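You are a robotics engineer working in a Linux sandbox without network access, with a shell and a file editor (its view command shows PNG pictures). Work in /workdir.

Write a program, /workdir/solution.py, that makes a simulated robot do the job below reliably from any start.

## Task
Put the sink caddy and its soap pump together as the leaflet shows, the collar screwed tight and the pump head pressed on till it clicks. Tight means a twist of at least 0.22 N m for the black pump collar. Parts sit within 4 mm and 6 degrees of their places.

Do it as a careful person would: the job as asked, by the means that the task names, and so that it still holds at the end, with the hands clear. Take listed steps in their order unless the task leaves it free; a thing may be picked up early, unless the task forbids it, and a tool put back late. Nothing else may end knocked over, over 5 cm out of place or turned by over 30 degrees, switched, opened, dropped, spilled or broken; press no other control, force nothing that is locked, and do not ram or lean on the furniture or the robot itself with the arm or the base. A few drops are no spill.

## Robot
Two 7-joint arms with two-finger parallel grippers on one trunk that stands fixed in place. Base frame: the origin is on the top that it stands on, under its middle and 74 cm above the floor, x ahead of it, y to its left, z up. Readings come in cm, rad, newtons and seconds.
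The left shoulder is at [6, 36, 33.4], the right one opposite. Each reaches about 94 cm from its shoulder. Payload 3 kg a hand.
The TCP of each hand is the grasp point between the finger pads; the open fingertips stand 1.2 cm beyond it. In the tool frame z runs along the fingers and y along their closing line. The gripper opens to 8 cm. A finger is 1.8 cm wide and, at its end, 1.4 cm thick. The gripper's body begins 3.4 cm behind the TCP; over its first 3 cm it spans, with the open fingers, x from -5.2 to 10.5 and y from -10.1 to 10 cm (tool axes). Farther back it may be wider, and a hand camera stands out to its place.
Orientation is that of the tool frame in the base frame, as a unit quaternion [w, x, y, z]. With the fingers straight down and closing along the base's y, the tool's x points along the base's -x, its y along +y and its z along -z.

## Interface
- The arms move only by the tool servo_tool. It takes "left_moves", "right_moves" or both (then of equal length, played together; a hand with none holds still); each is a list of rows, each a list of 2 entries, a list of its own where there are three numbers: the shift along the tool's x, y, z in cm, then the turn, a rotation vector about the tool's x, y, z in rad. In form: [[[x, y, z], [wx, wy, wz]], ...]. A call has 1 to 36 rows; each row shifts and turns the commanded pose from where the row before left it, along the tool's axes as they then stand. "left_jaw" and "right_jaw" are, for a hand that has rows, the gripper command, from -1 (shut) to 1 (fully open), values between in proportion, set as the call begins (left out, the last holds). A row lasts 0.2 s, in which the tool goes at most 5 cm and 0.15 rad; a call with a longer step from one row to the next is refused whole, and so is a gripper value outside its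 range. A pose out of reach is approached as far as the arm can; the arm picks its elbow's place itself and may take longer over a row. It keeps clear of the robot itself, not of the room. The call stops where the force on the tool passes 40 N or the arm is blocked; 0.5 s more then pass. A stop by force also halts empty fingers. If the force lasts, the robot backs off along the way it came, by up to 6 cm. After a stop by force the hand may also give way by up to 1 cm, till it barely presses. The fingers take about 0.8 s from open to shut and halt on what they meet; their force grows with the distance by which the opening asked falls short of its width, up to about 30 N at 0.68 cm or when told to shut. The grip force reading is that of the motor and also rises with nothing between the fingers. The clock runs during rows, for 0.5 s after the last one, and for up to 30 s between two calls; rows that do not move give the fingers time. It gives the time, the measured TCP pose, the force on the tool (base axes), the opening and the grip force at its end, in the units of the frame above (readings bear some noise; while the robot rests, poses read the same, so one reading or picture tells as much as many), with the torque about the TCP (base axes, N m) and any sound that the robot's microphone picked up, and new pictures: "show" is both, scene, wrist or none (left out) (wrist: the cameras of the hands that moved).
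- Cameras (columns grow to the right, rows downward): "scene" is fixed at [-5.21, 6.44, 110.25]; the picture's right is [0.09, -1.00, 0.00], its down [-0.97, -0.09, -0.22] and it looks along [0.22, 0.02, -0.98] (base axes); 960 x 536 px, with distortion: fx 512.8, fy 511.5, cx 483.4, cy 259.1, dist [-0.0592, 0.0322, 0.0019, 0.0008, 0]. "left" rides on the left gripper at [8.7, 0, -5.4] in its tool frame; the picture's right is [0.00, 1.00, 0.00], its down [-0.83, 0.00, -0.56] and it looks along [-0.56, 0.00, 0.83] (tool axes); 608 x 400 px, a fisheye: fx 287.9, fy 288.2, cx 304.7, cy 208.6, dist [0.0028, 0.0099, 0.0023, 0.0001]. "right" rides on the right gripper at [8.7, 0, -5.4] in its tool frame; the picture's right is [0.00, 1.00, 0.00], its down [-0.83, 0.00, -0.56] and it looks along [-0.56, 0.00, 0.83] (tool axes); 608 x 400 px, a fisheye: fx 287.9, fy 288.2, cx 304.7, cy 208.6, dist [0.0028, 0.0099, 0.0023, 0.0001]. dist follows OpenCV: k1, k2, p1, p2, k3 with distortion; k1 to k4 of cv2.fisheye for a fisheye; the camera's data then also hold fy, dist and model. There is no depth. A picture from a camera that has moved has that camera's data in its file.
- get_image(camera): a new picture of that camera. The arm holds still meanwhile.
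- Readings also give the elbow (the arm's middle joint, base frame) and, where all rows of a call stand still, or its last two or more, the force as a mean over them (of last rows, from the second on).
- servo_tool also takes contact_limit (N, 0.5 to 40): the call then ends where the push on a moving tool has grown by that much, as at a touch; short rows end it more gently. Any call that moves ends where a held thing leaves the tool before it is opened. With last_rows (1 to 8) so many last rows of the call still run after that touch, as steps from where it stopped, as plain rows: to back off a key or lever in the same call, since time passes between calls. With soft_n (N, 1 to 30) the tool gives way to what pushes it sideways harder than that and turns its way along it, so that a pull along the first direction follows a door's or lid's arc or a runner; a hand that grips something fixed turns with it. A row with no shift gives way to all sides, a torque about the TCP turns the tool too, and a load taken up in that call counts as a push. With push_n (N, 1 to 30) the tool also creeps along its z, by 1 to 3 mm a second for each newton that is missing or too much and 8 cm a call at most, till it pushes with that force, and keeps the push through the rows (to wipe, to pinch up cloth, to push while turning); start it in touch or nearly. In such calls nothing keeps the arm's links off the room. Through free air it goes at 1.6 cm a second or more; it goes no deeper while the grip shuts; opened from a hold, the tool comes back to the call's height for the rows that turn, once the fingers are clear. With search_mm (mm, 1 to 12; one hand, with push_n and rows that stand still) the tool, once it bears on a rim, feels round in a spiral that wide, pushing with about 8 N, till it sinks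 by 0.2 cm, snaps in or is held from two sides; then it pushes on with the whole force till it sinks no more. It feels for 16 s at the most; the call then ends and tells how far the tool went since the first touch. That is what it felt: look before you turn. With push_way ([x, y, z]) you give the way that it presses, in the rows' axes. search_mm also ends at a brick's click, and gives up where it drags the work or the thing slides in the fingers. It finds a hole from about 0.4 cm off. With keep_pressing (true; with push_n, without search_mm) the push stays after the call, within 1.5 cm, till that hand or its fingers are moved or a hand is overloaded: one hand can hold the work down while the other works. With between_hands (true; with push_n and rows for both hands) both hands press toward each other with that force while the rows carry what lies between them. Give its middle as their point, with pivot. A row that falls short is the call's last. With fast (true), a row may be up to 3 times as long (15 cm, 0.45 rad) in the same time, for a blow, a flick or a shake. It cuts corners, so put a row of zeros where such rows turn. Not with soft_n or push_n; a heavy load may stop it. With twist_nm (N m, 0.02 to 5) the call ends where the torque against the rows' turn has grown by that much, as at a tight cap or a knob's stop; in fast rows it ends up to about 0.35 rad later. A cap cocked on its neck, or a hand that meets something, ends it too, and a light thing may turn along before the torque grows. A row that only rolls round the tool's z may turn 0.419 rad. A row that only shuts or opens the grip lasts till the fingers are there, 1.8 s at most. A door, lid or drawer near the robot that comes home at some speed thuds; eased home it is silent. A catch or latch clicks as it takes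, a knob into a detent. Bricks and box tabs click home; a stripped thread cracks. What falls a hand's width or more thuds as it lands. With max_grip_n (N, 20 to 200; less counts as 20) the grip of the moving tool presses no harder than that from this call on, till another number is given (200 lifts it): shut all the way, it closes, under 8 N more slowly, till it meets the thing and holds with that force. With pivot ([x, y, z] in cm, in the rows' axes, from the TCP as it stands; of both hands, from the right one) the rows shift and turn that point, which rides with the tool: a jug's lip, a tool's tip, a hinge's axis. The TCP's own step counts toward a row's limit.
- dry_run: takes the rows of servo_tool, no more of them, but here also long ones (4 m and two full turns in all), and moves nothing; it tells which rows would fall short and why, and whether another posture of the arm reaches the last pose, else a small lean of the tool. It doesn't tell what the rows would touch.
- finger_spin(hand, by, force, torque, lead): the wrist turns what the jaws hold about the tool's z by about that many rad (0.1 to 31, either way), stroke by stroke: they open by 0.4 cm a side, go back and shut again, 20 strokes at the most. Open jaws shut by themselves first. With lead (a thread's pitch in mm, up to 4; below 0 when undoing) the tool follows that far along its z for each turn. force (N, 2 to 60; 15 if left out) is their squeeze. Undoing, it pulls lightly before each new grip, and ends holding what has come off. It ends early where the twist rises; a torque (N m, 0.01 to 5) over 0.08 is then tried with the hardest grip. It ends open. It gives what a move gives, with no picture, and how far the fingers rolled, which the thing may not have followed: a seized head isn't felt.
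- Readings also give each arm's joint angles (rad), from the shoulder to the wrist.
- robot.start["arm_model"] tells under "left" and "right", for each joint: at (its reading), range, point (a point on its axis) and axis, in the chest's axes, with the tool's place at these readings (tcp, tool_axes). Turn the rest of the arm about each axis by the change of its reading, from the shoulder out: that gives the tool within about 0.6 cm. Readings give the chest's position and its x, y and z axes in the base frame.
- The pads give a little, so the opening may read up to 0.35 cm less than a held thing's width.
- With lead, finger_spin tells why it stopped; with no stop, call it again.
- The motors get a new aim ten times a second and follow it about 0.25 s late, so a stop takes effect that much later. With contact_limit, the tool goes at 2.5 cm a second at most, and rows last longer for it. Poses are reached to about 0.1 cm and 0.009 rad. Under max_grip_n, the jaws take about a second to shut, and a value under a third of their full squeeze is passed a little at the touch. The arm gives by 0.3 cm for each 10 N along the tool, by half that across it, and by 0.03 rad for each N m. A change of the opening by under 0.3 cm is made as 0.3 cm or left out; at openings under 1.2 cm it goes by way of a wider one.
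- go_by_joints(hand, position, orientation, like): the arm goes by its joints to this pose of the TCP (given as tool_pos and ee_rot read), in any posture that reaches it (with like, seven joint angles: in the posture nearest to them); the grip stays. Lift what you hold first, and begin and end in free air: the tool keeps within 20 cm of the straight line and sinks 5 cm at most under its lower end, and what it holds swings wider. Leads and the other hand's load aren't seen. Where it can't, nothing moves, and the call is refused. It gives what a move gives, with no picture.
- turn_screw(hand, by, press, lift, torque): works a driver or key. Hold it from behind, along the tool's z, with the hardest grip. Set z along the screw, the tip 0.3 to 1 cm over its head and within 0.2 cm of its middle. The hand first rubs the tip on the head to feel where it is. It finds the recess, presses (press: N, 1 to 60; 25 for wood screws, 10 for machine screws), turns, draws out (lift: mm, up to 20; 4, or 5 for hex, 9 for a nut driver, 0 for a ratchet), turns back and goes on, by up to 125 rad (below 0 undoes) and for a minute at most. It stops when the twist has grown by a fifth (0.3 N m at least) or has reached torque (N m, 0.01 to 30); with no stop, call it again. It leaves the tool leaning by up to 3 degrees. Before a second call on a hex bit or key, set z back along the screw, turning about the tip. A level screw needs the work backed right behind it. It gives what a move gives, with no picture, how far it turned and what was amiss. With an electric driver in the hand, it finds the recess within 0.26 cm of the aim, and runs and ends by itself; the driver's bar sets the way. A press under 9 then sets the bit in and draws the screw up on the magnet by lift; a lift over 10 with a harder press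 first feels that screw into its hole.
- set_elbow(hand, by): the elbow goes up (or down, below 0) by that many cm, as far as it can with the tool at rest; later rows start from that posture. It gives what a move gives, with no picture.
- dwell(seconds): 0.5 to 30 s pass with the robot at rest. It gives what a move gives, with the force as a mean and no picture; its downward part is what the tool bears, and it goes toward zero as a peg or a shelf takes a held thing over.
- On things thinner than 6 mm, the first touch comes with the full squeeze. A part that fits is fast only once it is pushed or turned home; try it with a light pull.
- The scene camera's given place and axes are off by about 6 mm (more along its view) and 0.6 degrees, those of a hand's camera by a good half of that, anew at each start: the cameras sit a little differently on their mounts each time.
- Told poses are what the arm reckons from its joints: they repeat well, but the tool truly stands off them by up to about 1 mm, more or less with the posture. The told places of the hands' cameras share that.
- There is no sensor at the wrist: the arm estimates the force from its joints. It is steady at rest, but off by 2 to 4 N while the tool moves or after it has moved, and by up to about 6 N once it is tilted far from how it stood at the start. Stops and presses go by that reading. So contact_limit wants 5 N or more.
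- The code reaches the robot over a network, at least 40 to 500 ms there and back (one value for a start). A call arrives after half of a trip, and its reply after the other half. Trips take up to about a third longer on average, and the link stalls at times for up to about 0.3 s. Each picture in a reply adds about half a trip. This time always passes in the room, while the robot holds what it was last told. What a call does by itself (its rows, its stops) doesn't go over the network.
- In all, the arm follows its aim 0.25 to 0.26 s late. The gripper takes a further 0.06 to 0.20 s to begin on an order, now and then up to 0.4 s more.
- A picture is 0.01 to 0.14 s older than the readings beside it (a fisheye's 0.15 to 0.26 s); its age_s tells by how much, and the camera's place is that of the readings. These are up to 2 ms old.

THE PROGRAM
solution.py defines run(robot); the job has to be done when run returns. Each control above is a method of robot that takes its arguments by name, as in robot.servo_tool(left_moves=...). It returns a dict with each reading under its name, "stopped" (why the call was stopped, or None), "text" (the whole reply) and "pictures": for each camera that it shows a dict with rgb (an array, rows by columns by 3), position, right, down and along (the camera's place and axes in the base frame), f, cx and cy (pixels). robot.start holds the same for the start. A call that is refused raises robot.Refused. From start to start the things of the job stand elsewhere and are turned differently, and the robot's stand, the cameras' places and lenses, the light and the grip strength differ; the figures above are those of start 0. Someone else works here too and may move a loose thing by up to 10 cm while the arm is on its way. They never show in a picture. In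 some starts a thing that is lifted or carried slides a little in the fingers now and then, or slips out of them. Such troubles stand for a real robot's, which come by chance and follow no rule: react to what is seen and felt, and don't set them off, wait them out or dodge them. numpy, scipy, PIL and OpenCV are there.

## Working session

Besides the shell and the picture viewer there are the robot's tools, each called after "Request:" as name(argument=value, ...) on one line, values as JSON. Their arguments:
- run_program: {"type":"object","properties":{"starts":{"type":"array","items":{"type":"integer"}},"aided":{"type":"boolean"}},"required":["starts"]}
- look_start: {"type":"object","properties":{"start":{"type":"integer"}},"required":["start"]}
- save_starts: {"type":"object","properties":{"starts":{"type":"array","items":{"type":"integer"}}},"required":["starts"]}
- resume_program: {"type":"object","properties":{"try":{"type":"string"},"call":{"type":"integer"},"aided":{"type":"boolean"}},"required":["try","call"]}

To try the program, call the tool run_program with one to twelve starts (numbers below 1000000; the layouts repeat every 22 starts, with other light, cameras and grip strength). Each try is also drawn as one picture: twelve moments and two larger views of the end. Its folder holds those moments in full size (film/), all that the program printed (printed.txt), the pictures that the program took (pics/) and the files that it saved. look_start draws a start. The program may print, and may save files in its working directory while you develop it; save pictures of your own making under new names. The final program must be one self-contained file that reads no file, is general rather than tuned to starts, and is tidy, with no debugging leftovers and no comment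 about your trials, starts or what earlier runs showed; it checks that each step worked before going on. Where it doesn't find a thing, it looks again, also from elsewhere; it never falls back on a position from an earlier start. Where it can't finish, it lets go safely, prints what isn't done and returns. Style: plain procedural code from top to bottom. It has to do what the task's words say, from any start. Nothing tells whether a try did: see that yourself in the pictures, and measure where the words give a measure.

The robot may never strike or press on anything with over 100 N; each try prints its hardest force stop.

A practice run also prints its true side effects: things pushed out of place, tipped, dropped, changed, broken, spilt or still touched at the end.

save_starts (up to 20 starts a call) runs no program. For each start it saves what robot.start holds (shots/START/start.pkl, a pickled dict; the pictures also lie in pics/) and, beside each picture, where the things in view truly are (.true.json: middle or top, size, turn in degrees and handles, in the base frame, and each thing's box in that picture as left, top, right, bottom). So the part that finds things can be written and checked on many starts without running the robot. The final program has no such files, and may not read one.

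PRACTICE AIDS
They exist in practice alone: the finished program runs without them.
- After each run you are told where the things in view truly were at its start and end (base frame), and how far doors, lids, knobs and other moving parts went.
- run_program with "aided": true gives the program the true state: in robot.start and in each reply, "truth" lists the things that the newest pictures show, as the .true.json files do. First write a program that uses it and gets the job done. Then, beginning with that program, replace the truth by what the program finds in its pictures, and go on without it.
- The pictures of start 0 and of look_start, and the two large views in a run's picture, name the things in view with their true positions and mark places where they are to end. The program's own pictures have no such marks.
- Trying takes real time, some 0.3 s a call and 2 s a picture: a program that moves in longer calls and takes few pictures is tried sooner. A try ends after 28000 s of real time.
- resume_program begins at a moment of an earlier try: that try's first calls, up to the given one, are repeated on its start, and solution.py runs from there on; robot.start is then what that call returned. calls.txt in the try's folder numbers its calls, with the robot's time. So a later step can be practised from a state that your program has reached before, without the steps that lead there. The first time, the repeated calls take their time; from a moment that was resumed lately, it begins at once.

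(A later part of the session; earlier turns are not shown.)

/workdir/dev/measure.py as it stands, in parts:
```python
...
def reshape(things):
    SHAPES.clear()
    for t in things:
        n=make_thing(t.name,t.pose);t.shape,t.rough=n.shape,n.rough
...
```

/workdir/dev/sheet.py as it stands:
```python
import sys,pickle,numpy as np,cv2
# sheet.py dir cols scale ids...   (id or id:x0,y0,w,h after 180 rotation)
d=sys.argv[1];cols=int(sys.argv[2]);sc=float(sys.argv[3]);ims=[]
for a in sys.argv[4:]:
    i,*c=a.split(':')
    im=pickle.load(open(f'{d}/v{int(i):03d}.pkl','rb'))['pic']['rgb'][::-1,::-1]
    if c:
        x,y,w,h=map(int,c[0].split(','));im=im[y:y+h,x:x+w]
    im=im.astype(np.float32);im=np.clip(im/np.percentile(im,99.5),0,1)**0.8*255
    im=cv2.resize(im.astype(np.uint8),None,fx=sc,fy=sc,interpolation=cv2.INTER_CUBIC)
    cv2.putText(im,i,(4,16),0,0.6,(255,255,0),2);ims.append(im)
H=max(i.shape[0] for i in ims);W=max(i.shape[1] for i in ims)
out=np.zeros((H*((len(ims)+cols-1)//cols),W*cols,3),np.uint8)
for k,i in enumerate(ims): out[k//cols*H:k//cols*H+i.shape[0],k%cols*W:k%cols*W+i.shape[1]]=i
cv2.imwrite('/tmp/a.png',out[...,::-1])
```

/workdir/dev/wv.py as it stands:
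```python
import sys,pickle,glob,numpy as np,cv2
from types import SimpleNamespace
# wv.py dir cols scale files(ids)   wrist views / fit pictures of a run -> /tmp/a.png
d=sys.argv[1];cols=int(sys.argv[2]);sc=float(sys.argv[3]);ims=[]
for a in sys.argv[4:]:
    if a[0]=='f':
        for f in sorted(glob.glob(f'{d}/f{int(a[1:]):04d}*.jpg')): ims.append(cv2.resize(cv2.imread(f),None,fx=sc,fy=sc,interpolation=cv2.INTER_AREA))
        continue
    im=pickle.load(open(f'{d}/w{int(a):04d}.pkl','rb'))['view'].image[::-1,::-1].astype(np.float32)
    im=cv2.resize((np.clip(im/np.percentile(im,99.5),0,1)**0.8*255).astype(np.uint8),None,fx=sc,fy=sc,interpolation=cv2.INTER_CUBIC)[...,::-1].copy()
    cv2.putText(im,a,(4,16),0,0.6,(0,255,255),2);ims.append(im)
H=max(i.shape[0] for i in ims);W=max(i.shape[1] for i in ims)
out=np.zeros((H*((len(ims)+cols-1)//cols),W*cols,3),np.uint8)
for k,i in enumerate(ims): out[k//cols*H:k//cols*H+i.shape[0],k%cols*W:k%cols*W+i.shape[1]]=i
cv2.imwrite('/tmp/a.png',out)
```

```bash
cd /workdir; for s in 33 34; do grep -v watch runs/016_start$s/log.txt | cut -c1-210 | grep -v '^  '; echo; done; head -12 runs/016_start29/log.txt | grep -v watch | cut -c1-200
```

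```text
[17 t34 r58] base [28.99 15.84 -0.01] base=[29.0, 15.8, 1.2] y-90.0 t0 (np.float64(0.7905814864663847), np.float64(15574.349283884374)) [array([-0.44, -0.05,  0.14]), array([ 0.35,  0.29, -0.45])]
[17 t34 r58] rail 0 5.57 [ 23.82 -22.03   2.7 ] rail=[31.3, -21.9, 2.7] y-89.0 t90
[23 t49 r75] gripped 0.88 32.5 [ 2.5 -2.3 -1.5]
[25 t52 r80] lifted 0.88 [ 0.3  0.1 -1.9] [-0.12, -0.12, 0.11] rail=[31.2, -21.9, 6.6] y-89.0 t90
[27 t61 r94] dwelt [ 0.3  0.2 -1.6] rail=[31.2, -21.9, 6.6] y-89.0 t90
[29 t70 r106] dwelt [ 0.3  0.1 -1.9] rail=[31.2, -21.9, 6.6] y-89.0 t90
[31 t80 r119] dwelt [ 0.5  0.1 -1.9] rail=[31.2, -21.9, 6.6] y-89.0 t90
[33 t82 r123] shaken rail=[31.3, -22.0, 6.6] y-89.0 t90
[36 t89 r133] === MARK cup
[36 t89 r141] plan cup 8.66 right 4.22 [-0.13  0.    3.88] [ 0.26  0.   -0.97] [-0.37  0.37  1.29  2.55 -0.75  0.85 -3.33] [ 1.25  0.25 -0.16  2.52 -0.69  0.24  1.49]
[43 t112 r171] refit cup [30.35 -6.03  2.88] s0.73 lean[-0.11 -0.06] TRUE cup=[30.4, -6.1, 2.9] y129.0 t0
[45 t114 r175] refit cup [30.36 -6.04  2.88] s0.72 lean[-0.12 -0.23] TRUE cup=[30.4, -6.1, 2.9] y129.0 t0
[47 t119 r181] gripped cup None 5.4 5.6 [ 0.9 -1.7  0.4]
[48 t121 r186] lifted 5.4 [-1.  -1.7 -2.9]
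[55 t147 r246] both cup [27.09  7.    5.79] s0.62 lean[0.68 0.61] base [28.92 15.86  1.21] s0.76 lean[0.11 0.01] TRUE cup=[27.1, 7.0, 5.7] y-135.0 t1 base=[29.0, 15.8, 1.2] y-90.0 t0
[57 t152 r254] slid cup stopped in row 12 (right hand): the force on the tool changed by as much as was asked; the commanded pose now lies on the row's line, as far along as the tool got short 0.24 [ 0.6  0.2 -
[57 t152 r254] early 0.0 short 0.24
[61 t156 r262] after cup [27.2   7.04  3.25] s0.44 lean[-0.05 -0.09] TRUE cup=[27.2, 7.0, 3.1] y-135.0 t0
[61 t156 r262] === MARK grid
[61 t156 r264] plan 1.67 right 12.05 [-0.  -0.   1.7] [ 0.  0. -1.] [ 1.44  0.45 -0.15  2.19 -0.94  0.57  0.56]
[65 t167 r274] REFUSED go_by_joints it found no way there; nothing moved right [ 2.62  0.35 -1.7   2.78 -2.5  -0.32 -0.44] [ 2.72  0.1  -1.4   2.89 -2.73 -0.26 -0.6 ]
[66 t169 r276] REFUSED go_by_joints it found no way there; nothing moved right [ 2.66  0.26 -1.62  2.82 -2.56 -0.29 -0.53] [ 2.72  0.1  -1.4   2.89 -2.73 -0.26 -0.6 ]
[67 t171 r278] REFUSED go_by_joints it found no way there; nothing moved right [ 2.7   0.21 -1.56  2.85 -2.6  -0.28 -0.59] [ 2.72  0.1  -1.4   2.89 -2.73 -0.26 -0.6 ]
[68 t173 r281] REFUSED go_by_joints it found no way there; nothing moved right [ 2.64  0.13 -1.36  2.85 -2.78 -0.26 -0.44] [ 2.72  0.1  -1.4   2.89 -2.73 -0.26 -0.6 ]
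[70 t174 r283] refit grid [  7.44 -18.13   0.68] s0.78 lean[-0.06 -0.17] TRUE grid=[7.5, -18.2, 0.7] y87.0 t0
[72 t177 r287] refit grid [  7.46 -18.11   0.71] s0.77 lean[ 0.   -0.33] TRUE grid=[7.5, -18.2, 0.7] y87.0 t0
[74 t182 r292] gripped grid stopped in row 7 (right hand): the force on the tool changed by as much as was asked; the commanded pose now lies on the row's line, as far along as the tool got 0.0 5.6 [ 0.9 -0.2 -
[74 t182 r292] Traceback (most recent call last):
<run_path>.Trouble: the grid was not gripped


[17 t31 r53] base [34.03  0.78 -0.  ] base=[34.0, 0.8, 1.2] y-90.0 t0 (np.float64(0.7914799503853265), np.float64(16194.140925684507)) [array([-0.26,  0.19, -0.03]), array([-0.37,  0.29,  0.18])]
[17 t31 r53] rail 1 6.9 [ 27.52 -39.86   2.7 ] rail=[36.9, -39.7, 2.7] y-89.0 t90
[22 t44 r68] gripped 1.67 28.5 [-1.8 -0.6  0.4]
[24 t46 r74] lifted 1.67 [-1.1 -0.4 -2.9] [0.11, 0.04, 0.02] rail=[36.8, -39.7, 6.7] y-89.0 t90
[26 t55 r86] dwelt [-1.1 -0.3 -2.7] rail=[36.8, -39.6, 6.7] y-89.0 t90
[28 t64 r100] dwelt [-1.1 -0.3 -2.7] rail=[36.8, -39.6, 6.7] y-89.0 t90
[30 t73 r111] dwelt [-1.1 -0.3 -2.8] rail=[36.8, -39.6, 6.6] y-89.0 t90
[32 t74 r114] shaken rail=[35.9, -39.7, 6.6] y-89.0 t90
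[35 t80 r120] === MARK cup
[35 t80 r129] plan cup 9.17 left 5.23 [-0.13  0.    3.88] [ 0.26  0.   -0.97] [ 1.36  0.66 -0.28  1.73 -0.12  0.79  1.73] [ 1.17  0.31 -0.15  2.44 -0.59  0.24  1.32]
[42 t101 r155] refit cup [ 40.11 -21.41   2.88] s0.78 lean[ 0.11 -0.04] TRUE cup=[40.1, -21.4, 2.9] y14.0 t0
[44 t103 r159] refit cup [ 40.09 -21.39   2.89] s0.77 lean[ 0.25 -0.21] TRUE cup=[40.1, -21.4, 2.9] y14.0 t0
[46 t107 r164] gripped cup None 5.56 5.6 [ 0.6 -0.4  0.4]
[47 t109 r168] lifted 5.56 [ 0.7 -1.6 -1.6]
[52 t116 r185] both cup [32.14 -8.1   5.64] s0.63 lean[0.63 0.37] base [33.91  0.78  1.18] s0.70 lean[-0.1  -0.08] TRUE cup=[32.2, -8.0, 5.6] y0.0 t0 base=[34.0, 0.8, 1.2] y-90.0 t0
[54 t121 r193] slid cup stopped in row 12 (left hand): the force on the tool changed by as much as was asked; the commanded pose now lies on the row's line, as far along as the tool got short 0.2 [-0.2 -0.6  1.
[54 t121 r193] early 0.0 short 0.2
[58 t124 r201] after cup [32.22 -8.07  3.16] s0.42 lean[0.2  0.09] TRUE cup=[32.2, -8.0, 3.1] y0.0 t0
[58 t124 r201] === MARK grid
[58 t124 r203] plan 2.39 left 6.05 [-0.  -0.   1.7] [ 0.  0. -1.] [ 1.15  0.17 -0.17  2.62 -1.5   0.42  0.84]
[62 t134 r216] refit grid [ 25.92 -24.     1.51] s0.71 lean[-0.33 -0.02] TRUE grid=[25.9, -23.9, 1.5] y2.0 t0
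[64 t136 r219] refit grid [ 25.93 -23.99   1.52] s0.76 lean[-0.45 -0.07] TRUE grid=[25.9, -23.9, 1.5] y2.0 t0
[66 t141 r223] gripped grid None 5.54 5.6 [ 0.5 -1.9 -1.4]
[67 t142 r226] lifted 5.54 [-1.8 -1.6 -1.6]
[72 t149 r238] both grid [30.85  1.56  6.19] s0.70 lean[-29.66  -0.68] base [33.78  0.71  1.21] s0.81 lean[-0.08 -0.09] TRUE grid=[30.8, 1.6, 6.1] y-90.0 t31 base=[34.0, 0.8, 1.2] y-90.0 t0
[74 t152 r243] slid grid None short 0.07 [-1.6 -1.3  0.7] [0.   0.03 0.07]
[76 t152 r246] laid grid [30.7   1.53  4.54] s0.74 lean[-29.6   -0.05] TRUE grid=[30.7, 1.5, 4.5] y-90.0 t31
[78 t154 r249] open 6.15 grid=[31.2, 1.5, 3.1] y-90.0 t0
[80 t156 r251] open 6.64 grid=[31.2, 1.5, 3.1] y-90.0 t0
[82 t157 r253] open 7.24 grid=[31.2, 1.5, 3.1] y-90.0 t0
[84 t158 r256] open 7.94 grid=[31.2, 1.5, 3.1] y-90.0 t0
[87 t161 r261] after grid [31.44  1.5   3.11] s0.50 lean[-0.08 -0.09] TRUE grid=[31.2, 1.5, 3.1] y-90.0 t0
[87 t161 r261] === MARK push
[92 t171 r272] push 0 None [-11.05   0.83   3.84] [-0.4 -2.3 -1.4] grid=[31.2, 1.5, 3.1] y-90.0 t0
[94 t173 r275] push 1 None [-10.75   0.8    3.84] [ 0.  -2.2 -1.5] grid=[31.3, 1.5, 3.1] y-91.0 t0
[96 t174 r278] push 2 None [-10.53   0.84   3.94] [ 1.2 -1.4 -0.8] grid=[31.6, 1.5, 3.1] y-91.0 t1
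[98 t176 r281] push 3 None [-10.32   0.79   3.93] [ 1.4 -1.1 -1.2] grid=[31.8, 1.5, 3.1] y-91.0 t0
[100 t177 r284] push 4 None [-10.04   0.83   3.94] [ 0.3 -0.2 -1. ] grid=[32.1, 1.5, 3.1] y-91.0 t0
[102 t179 r288] push 5 None [-9.85  0.79  3.92] [ 0.4 -1.  -0.3] grid=[32.3, 1.6, 2.5] y-90.0 t0
[105 t182 r293] after grid [32.08  1.49  2.55] s0.58 lean[-0.08 -0.09] TRUE grid=[32.3, 1.6, 2.5] y-90.0 t0
[105 t182 r293] === MARK stone
[105 t182 r296] plan 2.7 left 7.35 [-0.   -0.    2.45] [ 0.  0. -1.] [ 0.93  0.14  0.05  2.63 -1.49  0.45 -2.35]
[110 t196 r313] refit stone [ 28.98 -33.84   2.13] s0.91 lean[0.02 0.03] TRUE stone=[29.1, -33.8, 2.1] y1.0 t0
[112 t198 r317] refit stone [ 29.01 -33.85   2.17] s0.90 lean[0.15 0.05] TRUE stone=[29.1, -33.8, 2.1] y1.0 t0
[114 t202 r321] gripped stone None 3.75 3.8 [-0.1 -1.7 -0.6]
[115 t204 r324] lifted 3.75 [-0.2 -2.2 -2.9]
[120 t212 r337] both stone [31.15  1.45  6.85] s0.70 lean[-29.52   0.58] base [33.84  0.83  1.17] s0.79 lean[-0.06 -0.1 ] TRUE stone=[31.2, 1.4, 6.8] y-90.0 t31 base=[34.0, 0.8, 1.2] y-90.0 t0
[122 t215 r342] slid stone None short 0.16 [-0.7  0.7  4.9] [ 0.03 -0.03  0.16]
[124 t215 r345] laid stone [31.25  1.59  5.32] s0.68 lean[-29.67   0.22] TRUE stone=[31.3, 1.5, 5.3] y-90.0 t31
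[126 t217 r348] open 4.35 stone=[31.3, 1.5, 4.5] y-91.0 t0
[128 t218 r351] open 4.84 stone=[31.3, 1.5, 4.5] y-91.0 t0
[130 t220 r353] open 5.45 stone=[31.3, 1.5, 4.5] y-91.0 t0
[132 t221 r355] open 6.15 stone=[31.3, 1.5, 4.5] y-91.0 t0
[135 t224 r360] after stone [32.15  1.61  4.36] s0.19 lean[-0.06 -0.1 ] TRUE stone=[31.3, 1.5, 4.5] y-91.0 t0
[135 t224 r360] === MARK brush
[135 t224 r370] plan brush 10.05 right 3.41 [0.25 0.   6.83] [-0.5   0.   -0.87] [-0.2  -0.21  0.05  2.91  1.    0.65  0.79] [ 0.89 -0.13 -0.    2.79 -1.12  0.53 -0.98]
[138 t238 r381] refit brush [ 39.25 -32.91   4.46] s0.79 lean[ 0.05 -0.05] TRUE brush=[39.2, -32.8, 4.5] y-89.0 t0
[140 t240 r384] refit brush [ 39.27 -32.93   4.45] s0.81 lean[ 0.07 -0.1 ] TRUE brush=[39.2, -32.8, 4.5] y-89.0 t0
[142 t244 r388] gripped brush None 3.14 3.34 [-2.2 -2.1 -0.4]
[143 t246 r390] lifted 3.14 [-2.4 -2.1 -5.2]
[150 t260 r412] both brush [32.24 -8.04  9.88] s0.78 lean[-0.12 -0.14] cup [32.2  -8.08  3.16] s0.66 lean[0.2  0.09] TRUE brush=[32.3, -8.1, 9.9] y-180.0 t0 cup=[32.2, -8.0, 3.1] y0.0 t0
[152 t268 r421] slid brush None short 0.01 [-2.7 -2.   4. ] [ 0.04 -0.03  0.01]
[152 t268 r421] early 0.0 short 0.01
[156 t272 r427] after brush [32.25 -8.11  5.13] s0.64 lean[0.17 0.16] TRUE brush=[32.3, -8.1, 5.2] y-180.0 t0

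[17 t36 r59] base [34.04  0.82 -0.03] base=[34.0, 0.8, 1.2] y-90.0 t0 (np.float64(0.7535421229522571), np.float64(15515.82853953816)) [array([ 0.39,  0.  , -0.96]), array([ 0.24,  0.24, -0.39])]
[17 t36 r59] rail 2 inf [ 27.08 -35.58   2.7 ] rail=[36.3, -35.9, 2.7] y-92.0 t90
[18 t39 r63] Traceback (most recent call last):
  File "solution.py", line 1624, in run
    try: steps(robot)
         ~~~~~^^^^^^^
```

```bash
cd /workdir
cat runs/011_start7/log.txt runs/014_start7/log.txt | grep -v "watch\|refit\|^  " | sed 's/stopped in row \([0-9]*\).*as far along as the tool got/STOP\1/' | cut -c1-230 | tail -62 | head -48; python -c "
from PIL import Image
im=Image.open('runs/016_start34/film.png');print(im.size);w,h=im.size;im.crop((0,int(h*0.58),w,h)).save('/tmp/a.png')"
```

```text
[157 t416 r334] resumed head 416.0 416.0
[157 t416 r334] === MARK head
[158 t416 r349] plan 11.98 left 4.55 [-0.11 -0.06  1.78] [ 0.22  0.13 -0.97]
[167 t445 r386] gripped head None 2.48 2.6 [0.8 0.  0.7]
[168 t446 r391] lifted 2.48 [ 1.8  1.3 -1. ]
[169 t451 r404] REFUSED go_by_joints it found no way there; nothing moved left [ 0.95  0.05 -0.87  2.76 -2.14 -0.43  0.54] [ 0.83 -0.18 -0.57  2.87 -1.11  0.34 -0.55]
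[170 t453 r408] REFUSED go_by_joints it found no way there; nothing moved left [ 0.95 -0.01 -0.82  2.79 -1.89 -0.21  0.28] [ 0.83 -0.18 -0.57  2.87 -1.11  0.34 -0.55]
[178 t466 r450] both head [30.9  10.57 18.41] s0.69 lean[-3.48 -1.86] collar [32.61 10.59 12.42] s0.74 lean[0.02 0.  ] TRUE head=[30.9, 10.7, 18.4] y-92.0 t3 collar=[32.6, 10.6, 12.4] y112.0 t0
[178 t466 r450] stem top [32.61 10.59 16.5 ] plunger=[32.5, 10.6, 14.4] y150.0 t2 collar=[32.6, 10.6, 12.4] y112.0 t0
[180 t470 r459] slid head None short 0.14 [0.9 2.4 3.6] [ 0.02 -0.03  0.14]
[180 t470 r459] [ 0.02 -0.03 -0.21] plunger=[32.6, 10.6, 14.3] y148.0 t1 head=[30.8, 10.7, 17.4] y-91.0 t1
[181 t472 r463] press None [-0.    0.02 -0.46] [1.1 1.1 2.9] left joints allow a turn about the tool's z of: [2.269, -4.538]
[182 t472 r465] press head [30.78 10.61 17.21] s0.50 lean[ 0.09 -0.14] TRUE head=[30.8, 10.7, 17.2] y-91.0 t1
[182 t472 r465] plunger=[32.6, 10.6, 14.3] y148.0 t1 head=[30.8, 10.7, 17.2] y-91.0 t1
[183 t474 r469] press None [ 0.05 -0.04 -0.55] [1.5 1.1 5.6] left joints allow a turn about the tool's z of: [2.269, -4.538]
[184 t474 r471] press head [30.83 10.56 17.12] s0.48 lean[-0.02 -0.17] TRUE head=[30.8, 10.7, 17.1] y-91.0 t1
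[184 t474 r471] plunger=[32.7, 10.6, 14.3] y148.0 t0 head=[30.8, 10.7, 17.1] y-91.0 t1
[185 t475 r475] press None [ 0.04 -0.06 -0.64] [0.4 0.3 9.4] left joints allow a turn about the tool's z of: [2.269, -4.538]
[186 t475 r477] press head [30.81 10.53 17.03] s0.45 lean[-0.05 -0.06] TRUE head=[30.8, 10.6, 17.0] y-91.0 t1
[186 t475 r477] plunger=[32.6, 10.6, 14.3] y148.0 t0 head=[30.8, 10.6, 17.0] y-91.0 t1
[187 t477 r482] press None [ 0.08 -0.09 -0.7 ] [-0.7  0.4 12.2] left joints allow a turn about the tool's z of: [2.269, -4.538]
[188 t477 r484] press head [30.85 10.51 16.96] s0.45 lean[-0.08  0.05] TRUE head=[30.9, 10.6, 16.9] y-91.0 t1
[188 t477 r484] plunger=[32.7, 10.6, 14.3] y148.0 t1 head=[30.9, 10.6, 16.9] y-91.0 t1
[189 t477 r488] SOUND servo_tool snap
[189 t479 r488] press None [ 0.05 -0.05 -1.1 ] [-0.4  1.2  8.4] left joints allow a turn about the tool's z of: [2.269, -4.538] | heard: snap
[190 t479 r490] press head [30.83 10.55 16.57] s0.41 lean[-0.02 -0.17] TRUE head=[30.8, 10.7, 16.5] y-91.0 t1
[190 t479 r490] plunger=[32.6, 10.6, 14.3] y148.0 t1 head=[30.8, 10.7, 16.5] y-91.0 t1
[191 t480 r495] press None [ 0.02 -0.09 -1.15] [-0.7  1.6 10.2] left joints allow a turn about the tool's z of: [2.269, -4.538]
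[192 t480 r497] press head [30.79 10.5  16.52] s0.50 lean[-0.05 -0.06] TRUE head=[30.8, 10.6, 16.5] y-91.0 t1
[192 t480 r497] plunger=[32.6, 10.5, 14.3] y148.0 t1 head=[30.8, 10.6, 16.5] y-91.0 t1
[193 t482 r501] press None [ 0.03 -0.14 -1.19] [ 0.2  2.4 14. ] left joints allow a turn about the tool's z of: [2.269, -4.538]
[194 t482 r503] press head [30.8  10.46 16.47] s0.44 lean[-0.08  0.05] TRUE head=[30.8, 10.6, 16.4] y-91.0 t1
[194 t482 r503] plunger=[32.6, 10.5, 14.3] y148.0 t1 head=[30.8, 10.6, 16.4] y-91.0 t1
[195 t484 r508] press None [ 0.08 -0.16 -1.2 ] [-1.   2.3 19.4] left joints allow a turn about the tool's z of: [2.269, -4.538]
[196 t484 r510] press head [30.85 10.44 16.46] s0.45 lean[-0.22  0.13] TRUE head=[30.9, 10.5, 16.4] y-91.0 t1
[196 t484 r510] plunger=[32.7, 10.5, 14.2] y148.0 t2 head=[30.9, 10.5, 16.4] y-91.0 t1
[197 t486 r515] press None [ 0.08 -0.21 -1.23] [ 0.4  2.7 25.7] left joints allow a turn about the tool's z of: [2.269, -4.538]
[198 t486 r517] press head [30.85 10.39 16.43] s0.49 lean[-0.33  0.1 ] TRUE head=[30.9, 10.5, 16.4] y-91.0 t1
[198 t486 r517] plunger=[32.7, 10.5, 14.2] y148.0 t2 head=[30.9, 10.5, 16.4] y-91.0 t1
[199 t487 r522] press None [ 0.08 -0.22 -1.26] [ 0.4  4.2 30.2] left joints allow a turn about the tool's z of: [2.269, -4.538]
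[200 t487 r524] press head [30.85 10.38 16.4 ] s0.46 lean[-0.33  0.1 ] TRUE head=[30.9, 10.5, 16.4] y-91.0 t1
[200 t487 r524] plunger=[32.7, 10.5, 14.2] y148.0 t3 head=[30.9, 10.5, 16.4] y-91.0 t1
[201 t489 r529] press None [ 0.03 -0.25 -1.56] [-0.2  4.5 28. ] left joints allow a turn about the tool's z of: [2.269, -4.538]
[202 t489 r531] press head [30.8  10.34 16.1 ] s0.31 lean[-0.19  0.02] TRUE head=[30.8, 10.5, 16.4] y-93.0 t0
[202 t489 r531] plunger=[32.7, 10.5, 14.2] y147.0 t2 head=[30.8, 10.5, 16.4] y-93.0 t0
[203 t491 r535] press None [ 0.05 -0.29 -1.63] [-1.7  4.  31.4] left joints allow a turn about the tool's z of: [2.269, -4.538]
[204 t491 r537] press head [30.82 10.31 16.03] s0.28 lean[-0.22  0.13] TRUE head=[30.8, 10.5, 16.3] y-92.0 t1
[204 t491 r537] plunger=[32.7, 10.5, 14.2] y147.0 t3 head=[30.8, 10.5, 16.3] y-92.0 t1
(1280, 1000)
```

View /tmp/a.png

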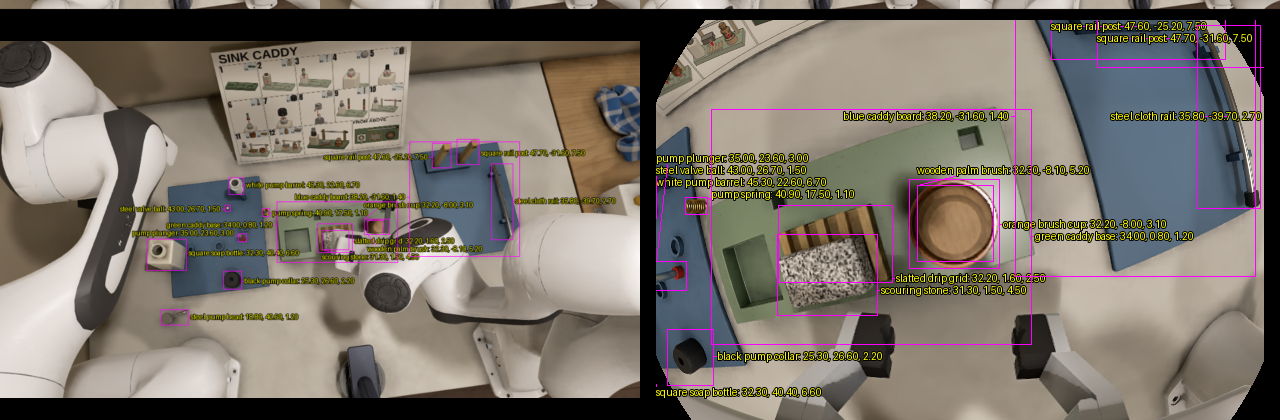

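```bash
cd /workdir; ls pics runs/005_start15 | head -60 | tr '\n' ' '; python dev/sheet.py runs/005_start15 5 0.55 $(seq 0 21) 2>&1 | tail -2
```

```text
pics:  runs/005_start15: calls.txt film film.png pics printed.txt solution.py v000.pkl v001.pkl v002.pkl v003.pkl v004.pkl v005.pkl v006.pkl v007.pkl v008.pkl v009.pkl v010.pkl v011.pkl v012.pkl v013.pkl v014.pkl v015.pkl v016.pkl v017.pkl v018.pkl v019.pkl v020.pkl v021.pkl 
```

View /tmp/a.png

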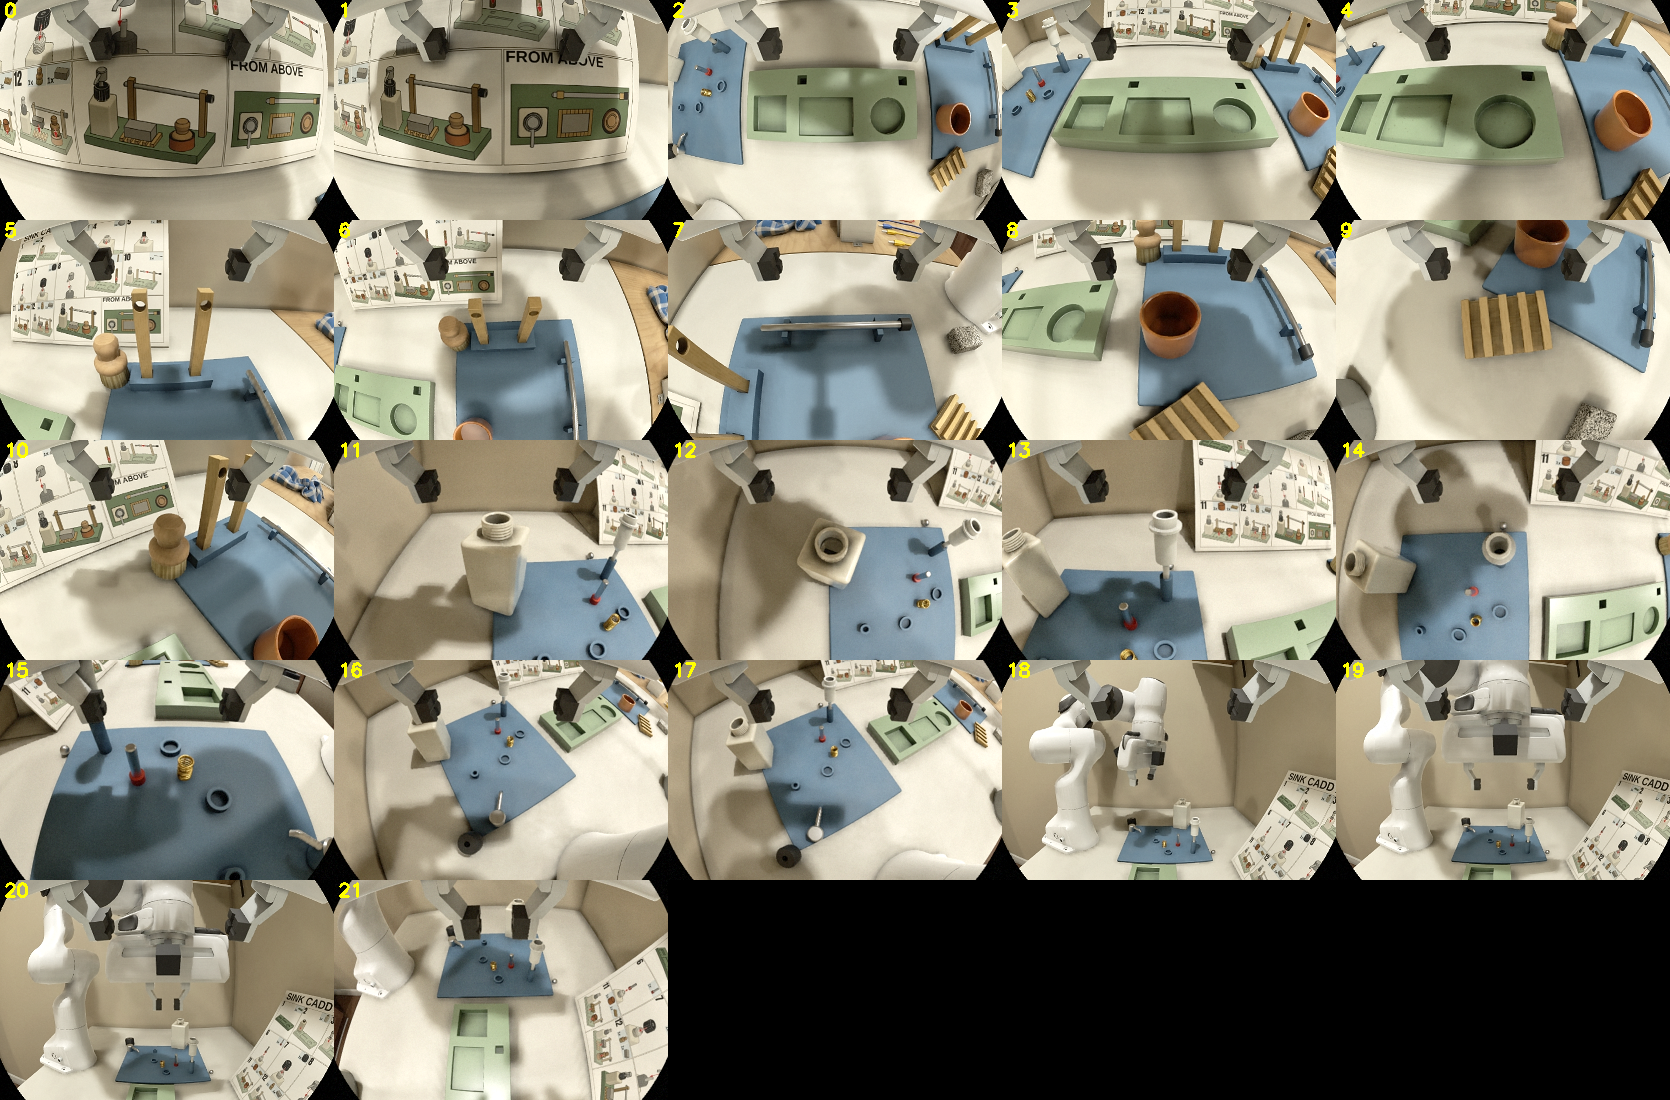

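```bash
cd /workdir; cat > /tmp/s8.py <<'E'
import pickle,numpy as np,cv2
v=pickle.load(open('runs/005_start15/v001.pkl','rb'));p=v['pic'] if 'pic' in v else v
im=p['rgb'];K=np.array([[p['f'],0,p['cx']],[0,p['fy'],p['cy']],[0,0,1.]]);Dd=np.array(p['dist'],float)
H,W=im.shape[:2]
c=np.float32([[322,157],[538,152],[534,262],[320,262]]);c=np.float32([W-1,H-1])-c
n=cv2.fisheye.undistortPoints(c[None].astype(float),K,Dd)[0]
M=cv2.getPerspectiveTransform(np.float32([[100,60],[1500,60],[1500,630],[100,630]]),n.astype(np.float32))
g=np.mgrid[0:700,0:1600][::-1].reshape(2,-1).T.astype(float);q=cv2.perspectiveTransform(g[None],M)
uv=cv2.fisheye.distortPoints(q,K,Dd)[0].reshape(700,1600,2).astype(np.float32)
o=cv2.remap(im,uv,None,cv2.INTER_CUBIC).astype(float);cv2.imwrite('/tmp/a.png',np.clip(o*255/np.percentile(o,99),0,255).astype(np.uint8)[...,::-1])
E
python /tmp/s8.py
```

```text
(no output)
```

View /tmp/a.png

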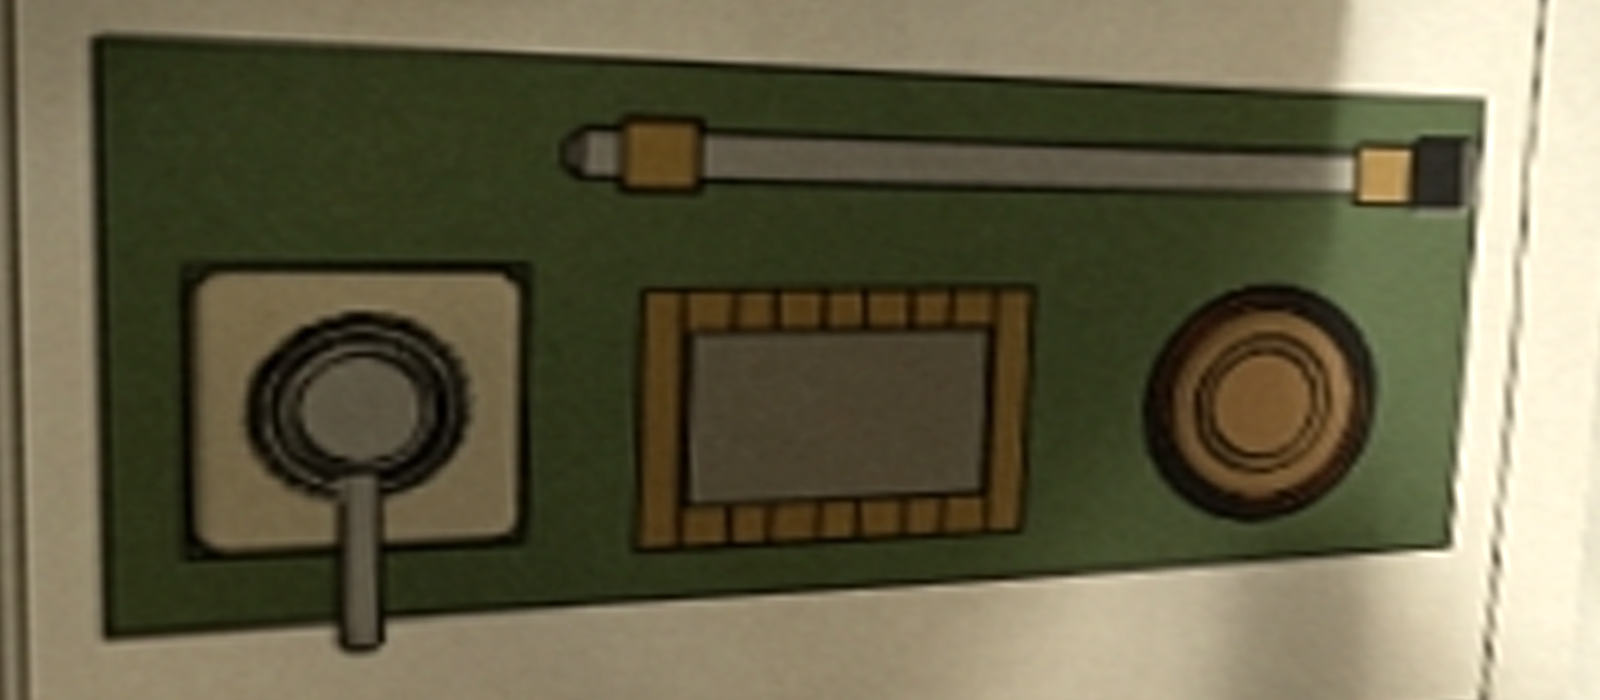

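```bash
cd /workdir; tail -8 runs/016_start33/calls.txt | cut -c1-250; grep "gripped grid" runs/016_start33/log.txt | cut -c190-400; python dev/wv.py runs/016_start33 3 0.9 70 72; python - <<'E'
import cv2,glob,numpy as np
a=cv2.imread('/tmp/a.png');f=cv2.imread(sorted(glob.glob('/workdir/runs/016_start33/film/*'))[-1]);print(sorted(glob.glob('/workdir/runs/016_start33/film/*'))[-3:])
f=cv2.resize(f,(a.shape[1]//3,a.shape[0]));a[:,-f.shape[1]:]=f;cv2.imwrite('/tmp/a.png',a)
E
cat runs/011_start7/log.txt | grep -v "watch\|refit\|^  " | sed 's/stopped in row \([0-9]*\).*as far along as the tool got/STOP\1/' | grep -i "spin\|down\|rest\|slid\|stem\|search" | cut -c1-420
```

```text
67 171.0 s servo_tool
68 173.1 s servo_tool
69 174.5 s servo_tool
70 174.8 s get_image
71 177.0 s servo_tool
72 177.3 s get_image
73 179.9 s servo_tool
74 181.6 s servo_tool
 0.0 5.6 [ 0.9 -0.2 -2.4]
['/workdir/runs/016_start33/film/09_152s.png', '/workdir/runs/016_start33/film/10_169s.png', '/workdir/runs/016_start33/film/11_182s.png']
[32 t61 r90] slid bottle None short -0.05 [ 0.2 -0.3  0. ] [ 0.06 -0.05 -0.05]
[53 t104 r151] slid barrel STOP36 short 0.15 [1.5 0.5 1.3] [-0.03 -0.07  0.15]
[72 t136 r197] slid ball None short 0.01 [-1.4  1.1  1.4] [0.06 0.04 0.01]
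[93 t181 r263] slid spring None short -0.02 [0.8 0.9 1.3] [-0.02 -0.02 -0.02]
[112 t226 r341] slid plunger None short 0.04 [ 1.9 -0.2  1.1] [-0.01  0.02  0.04]
[116 t229 r347] === MARK spin
```

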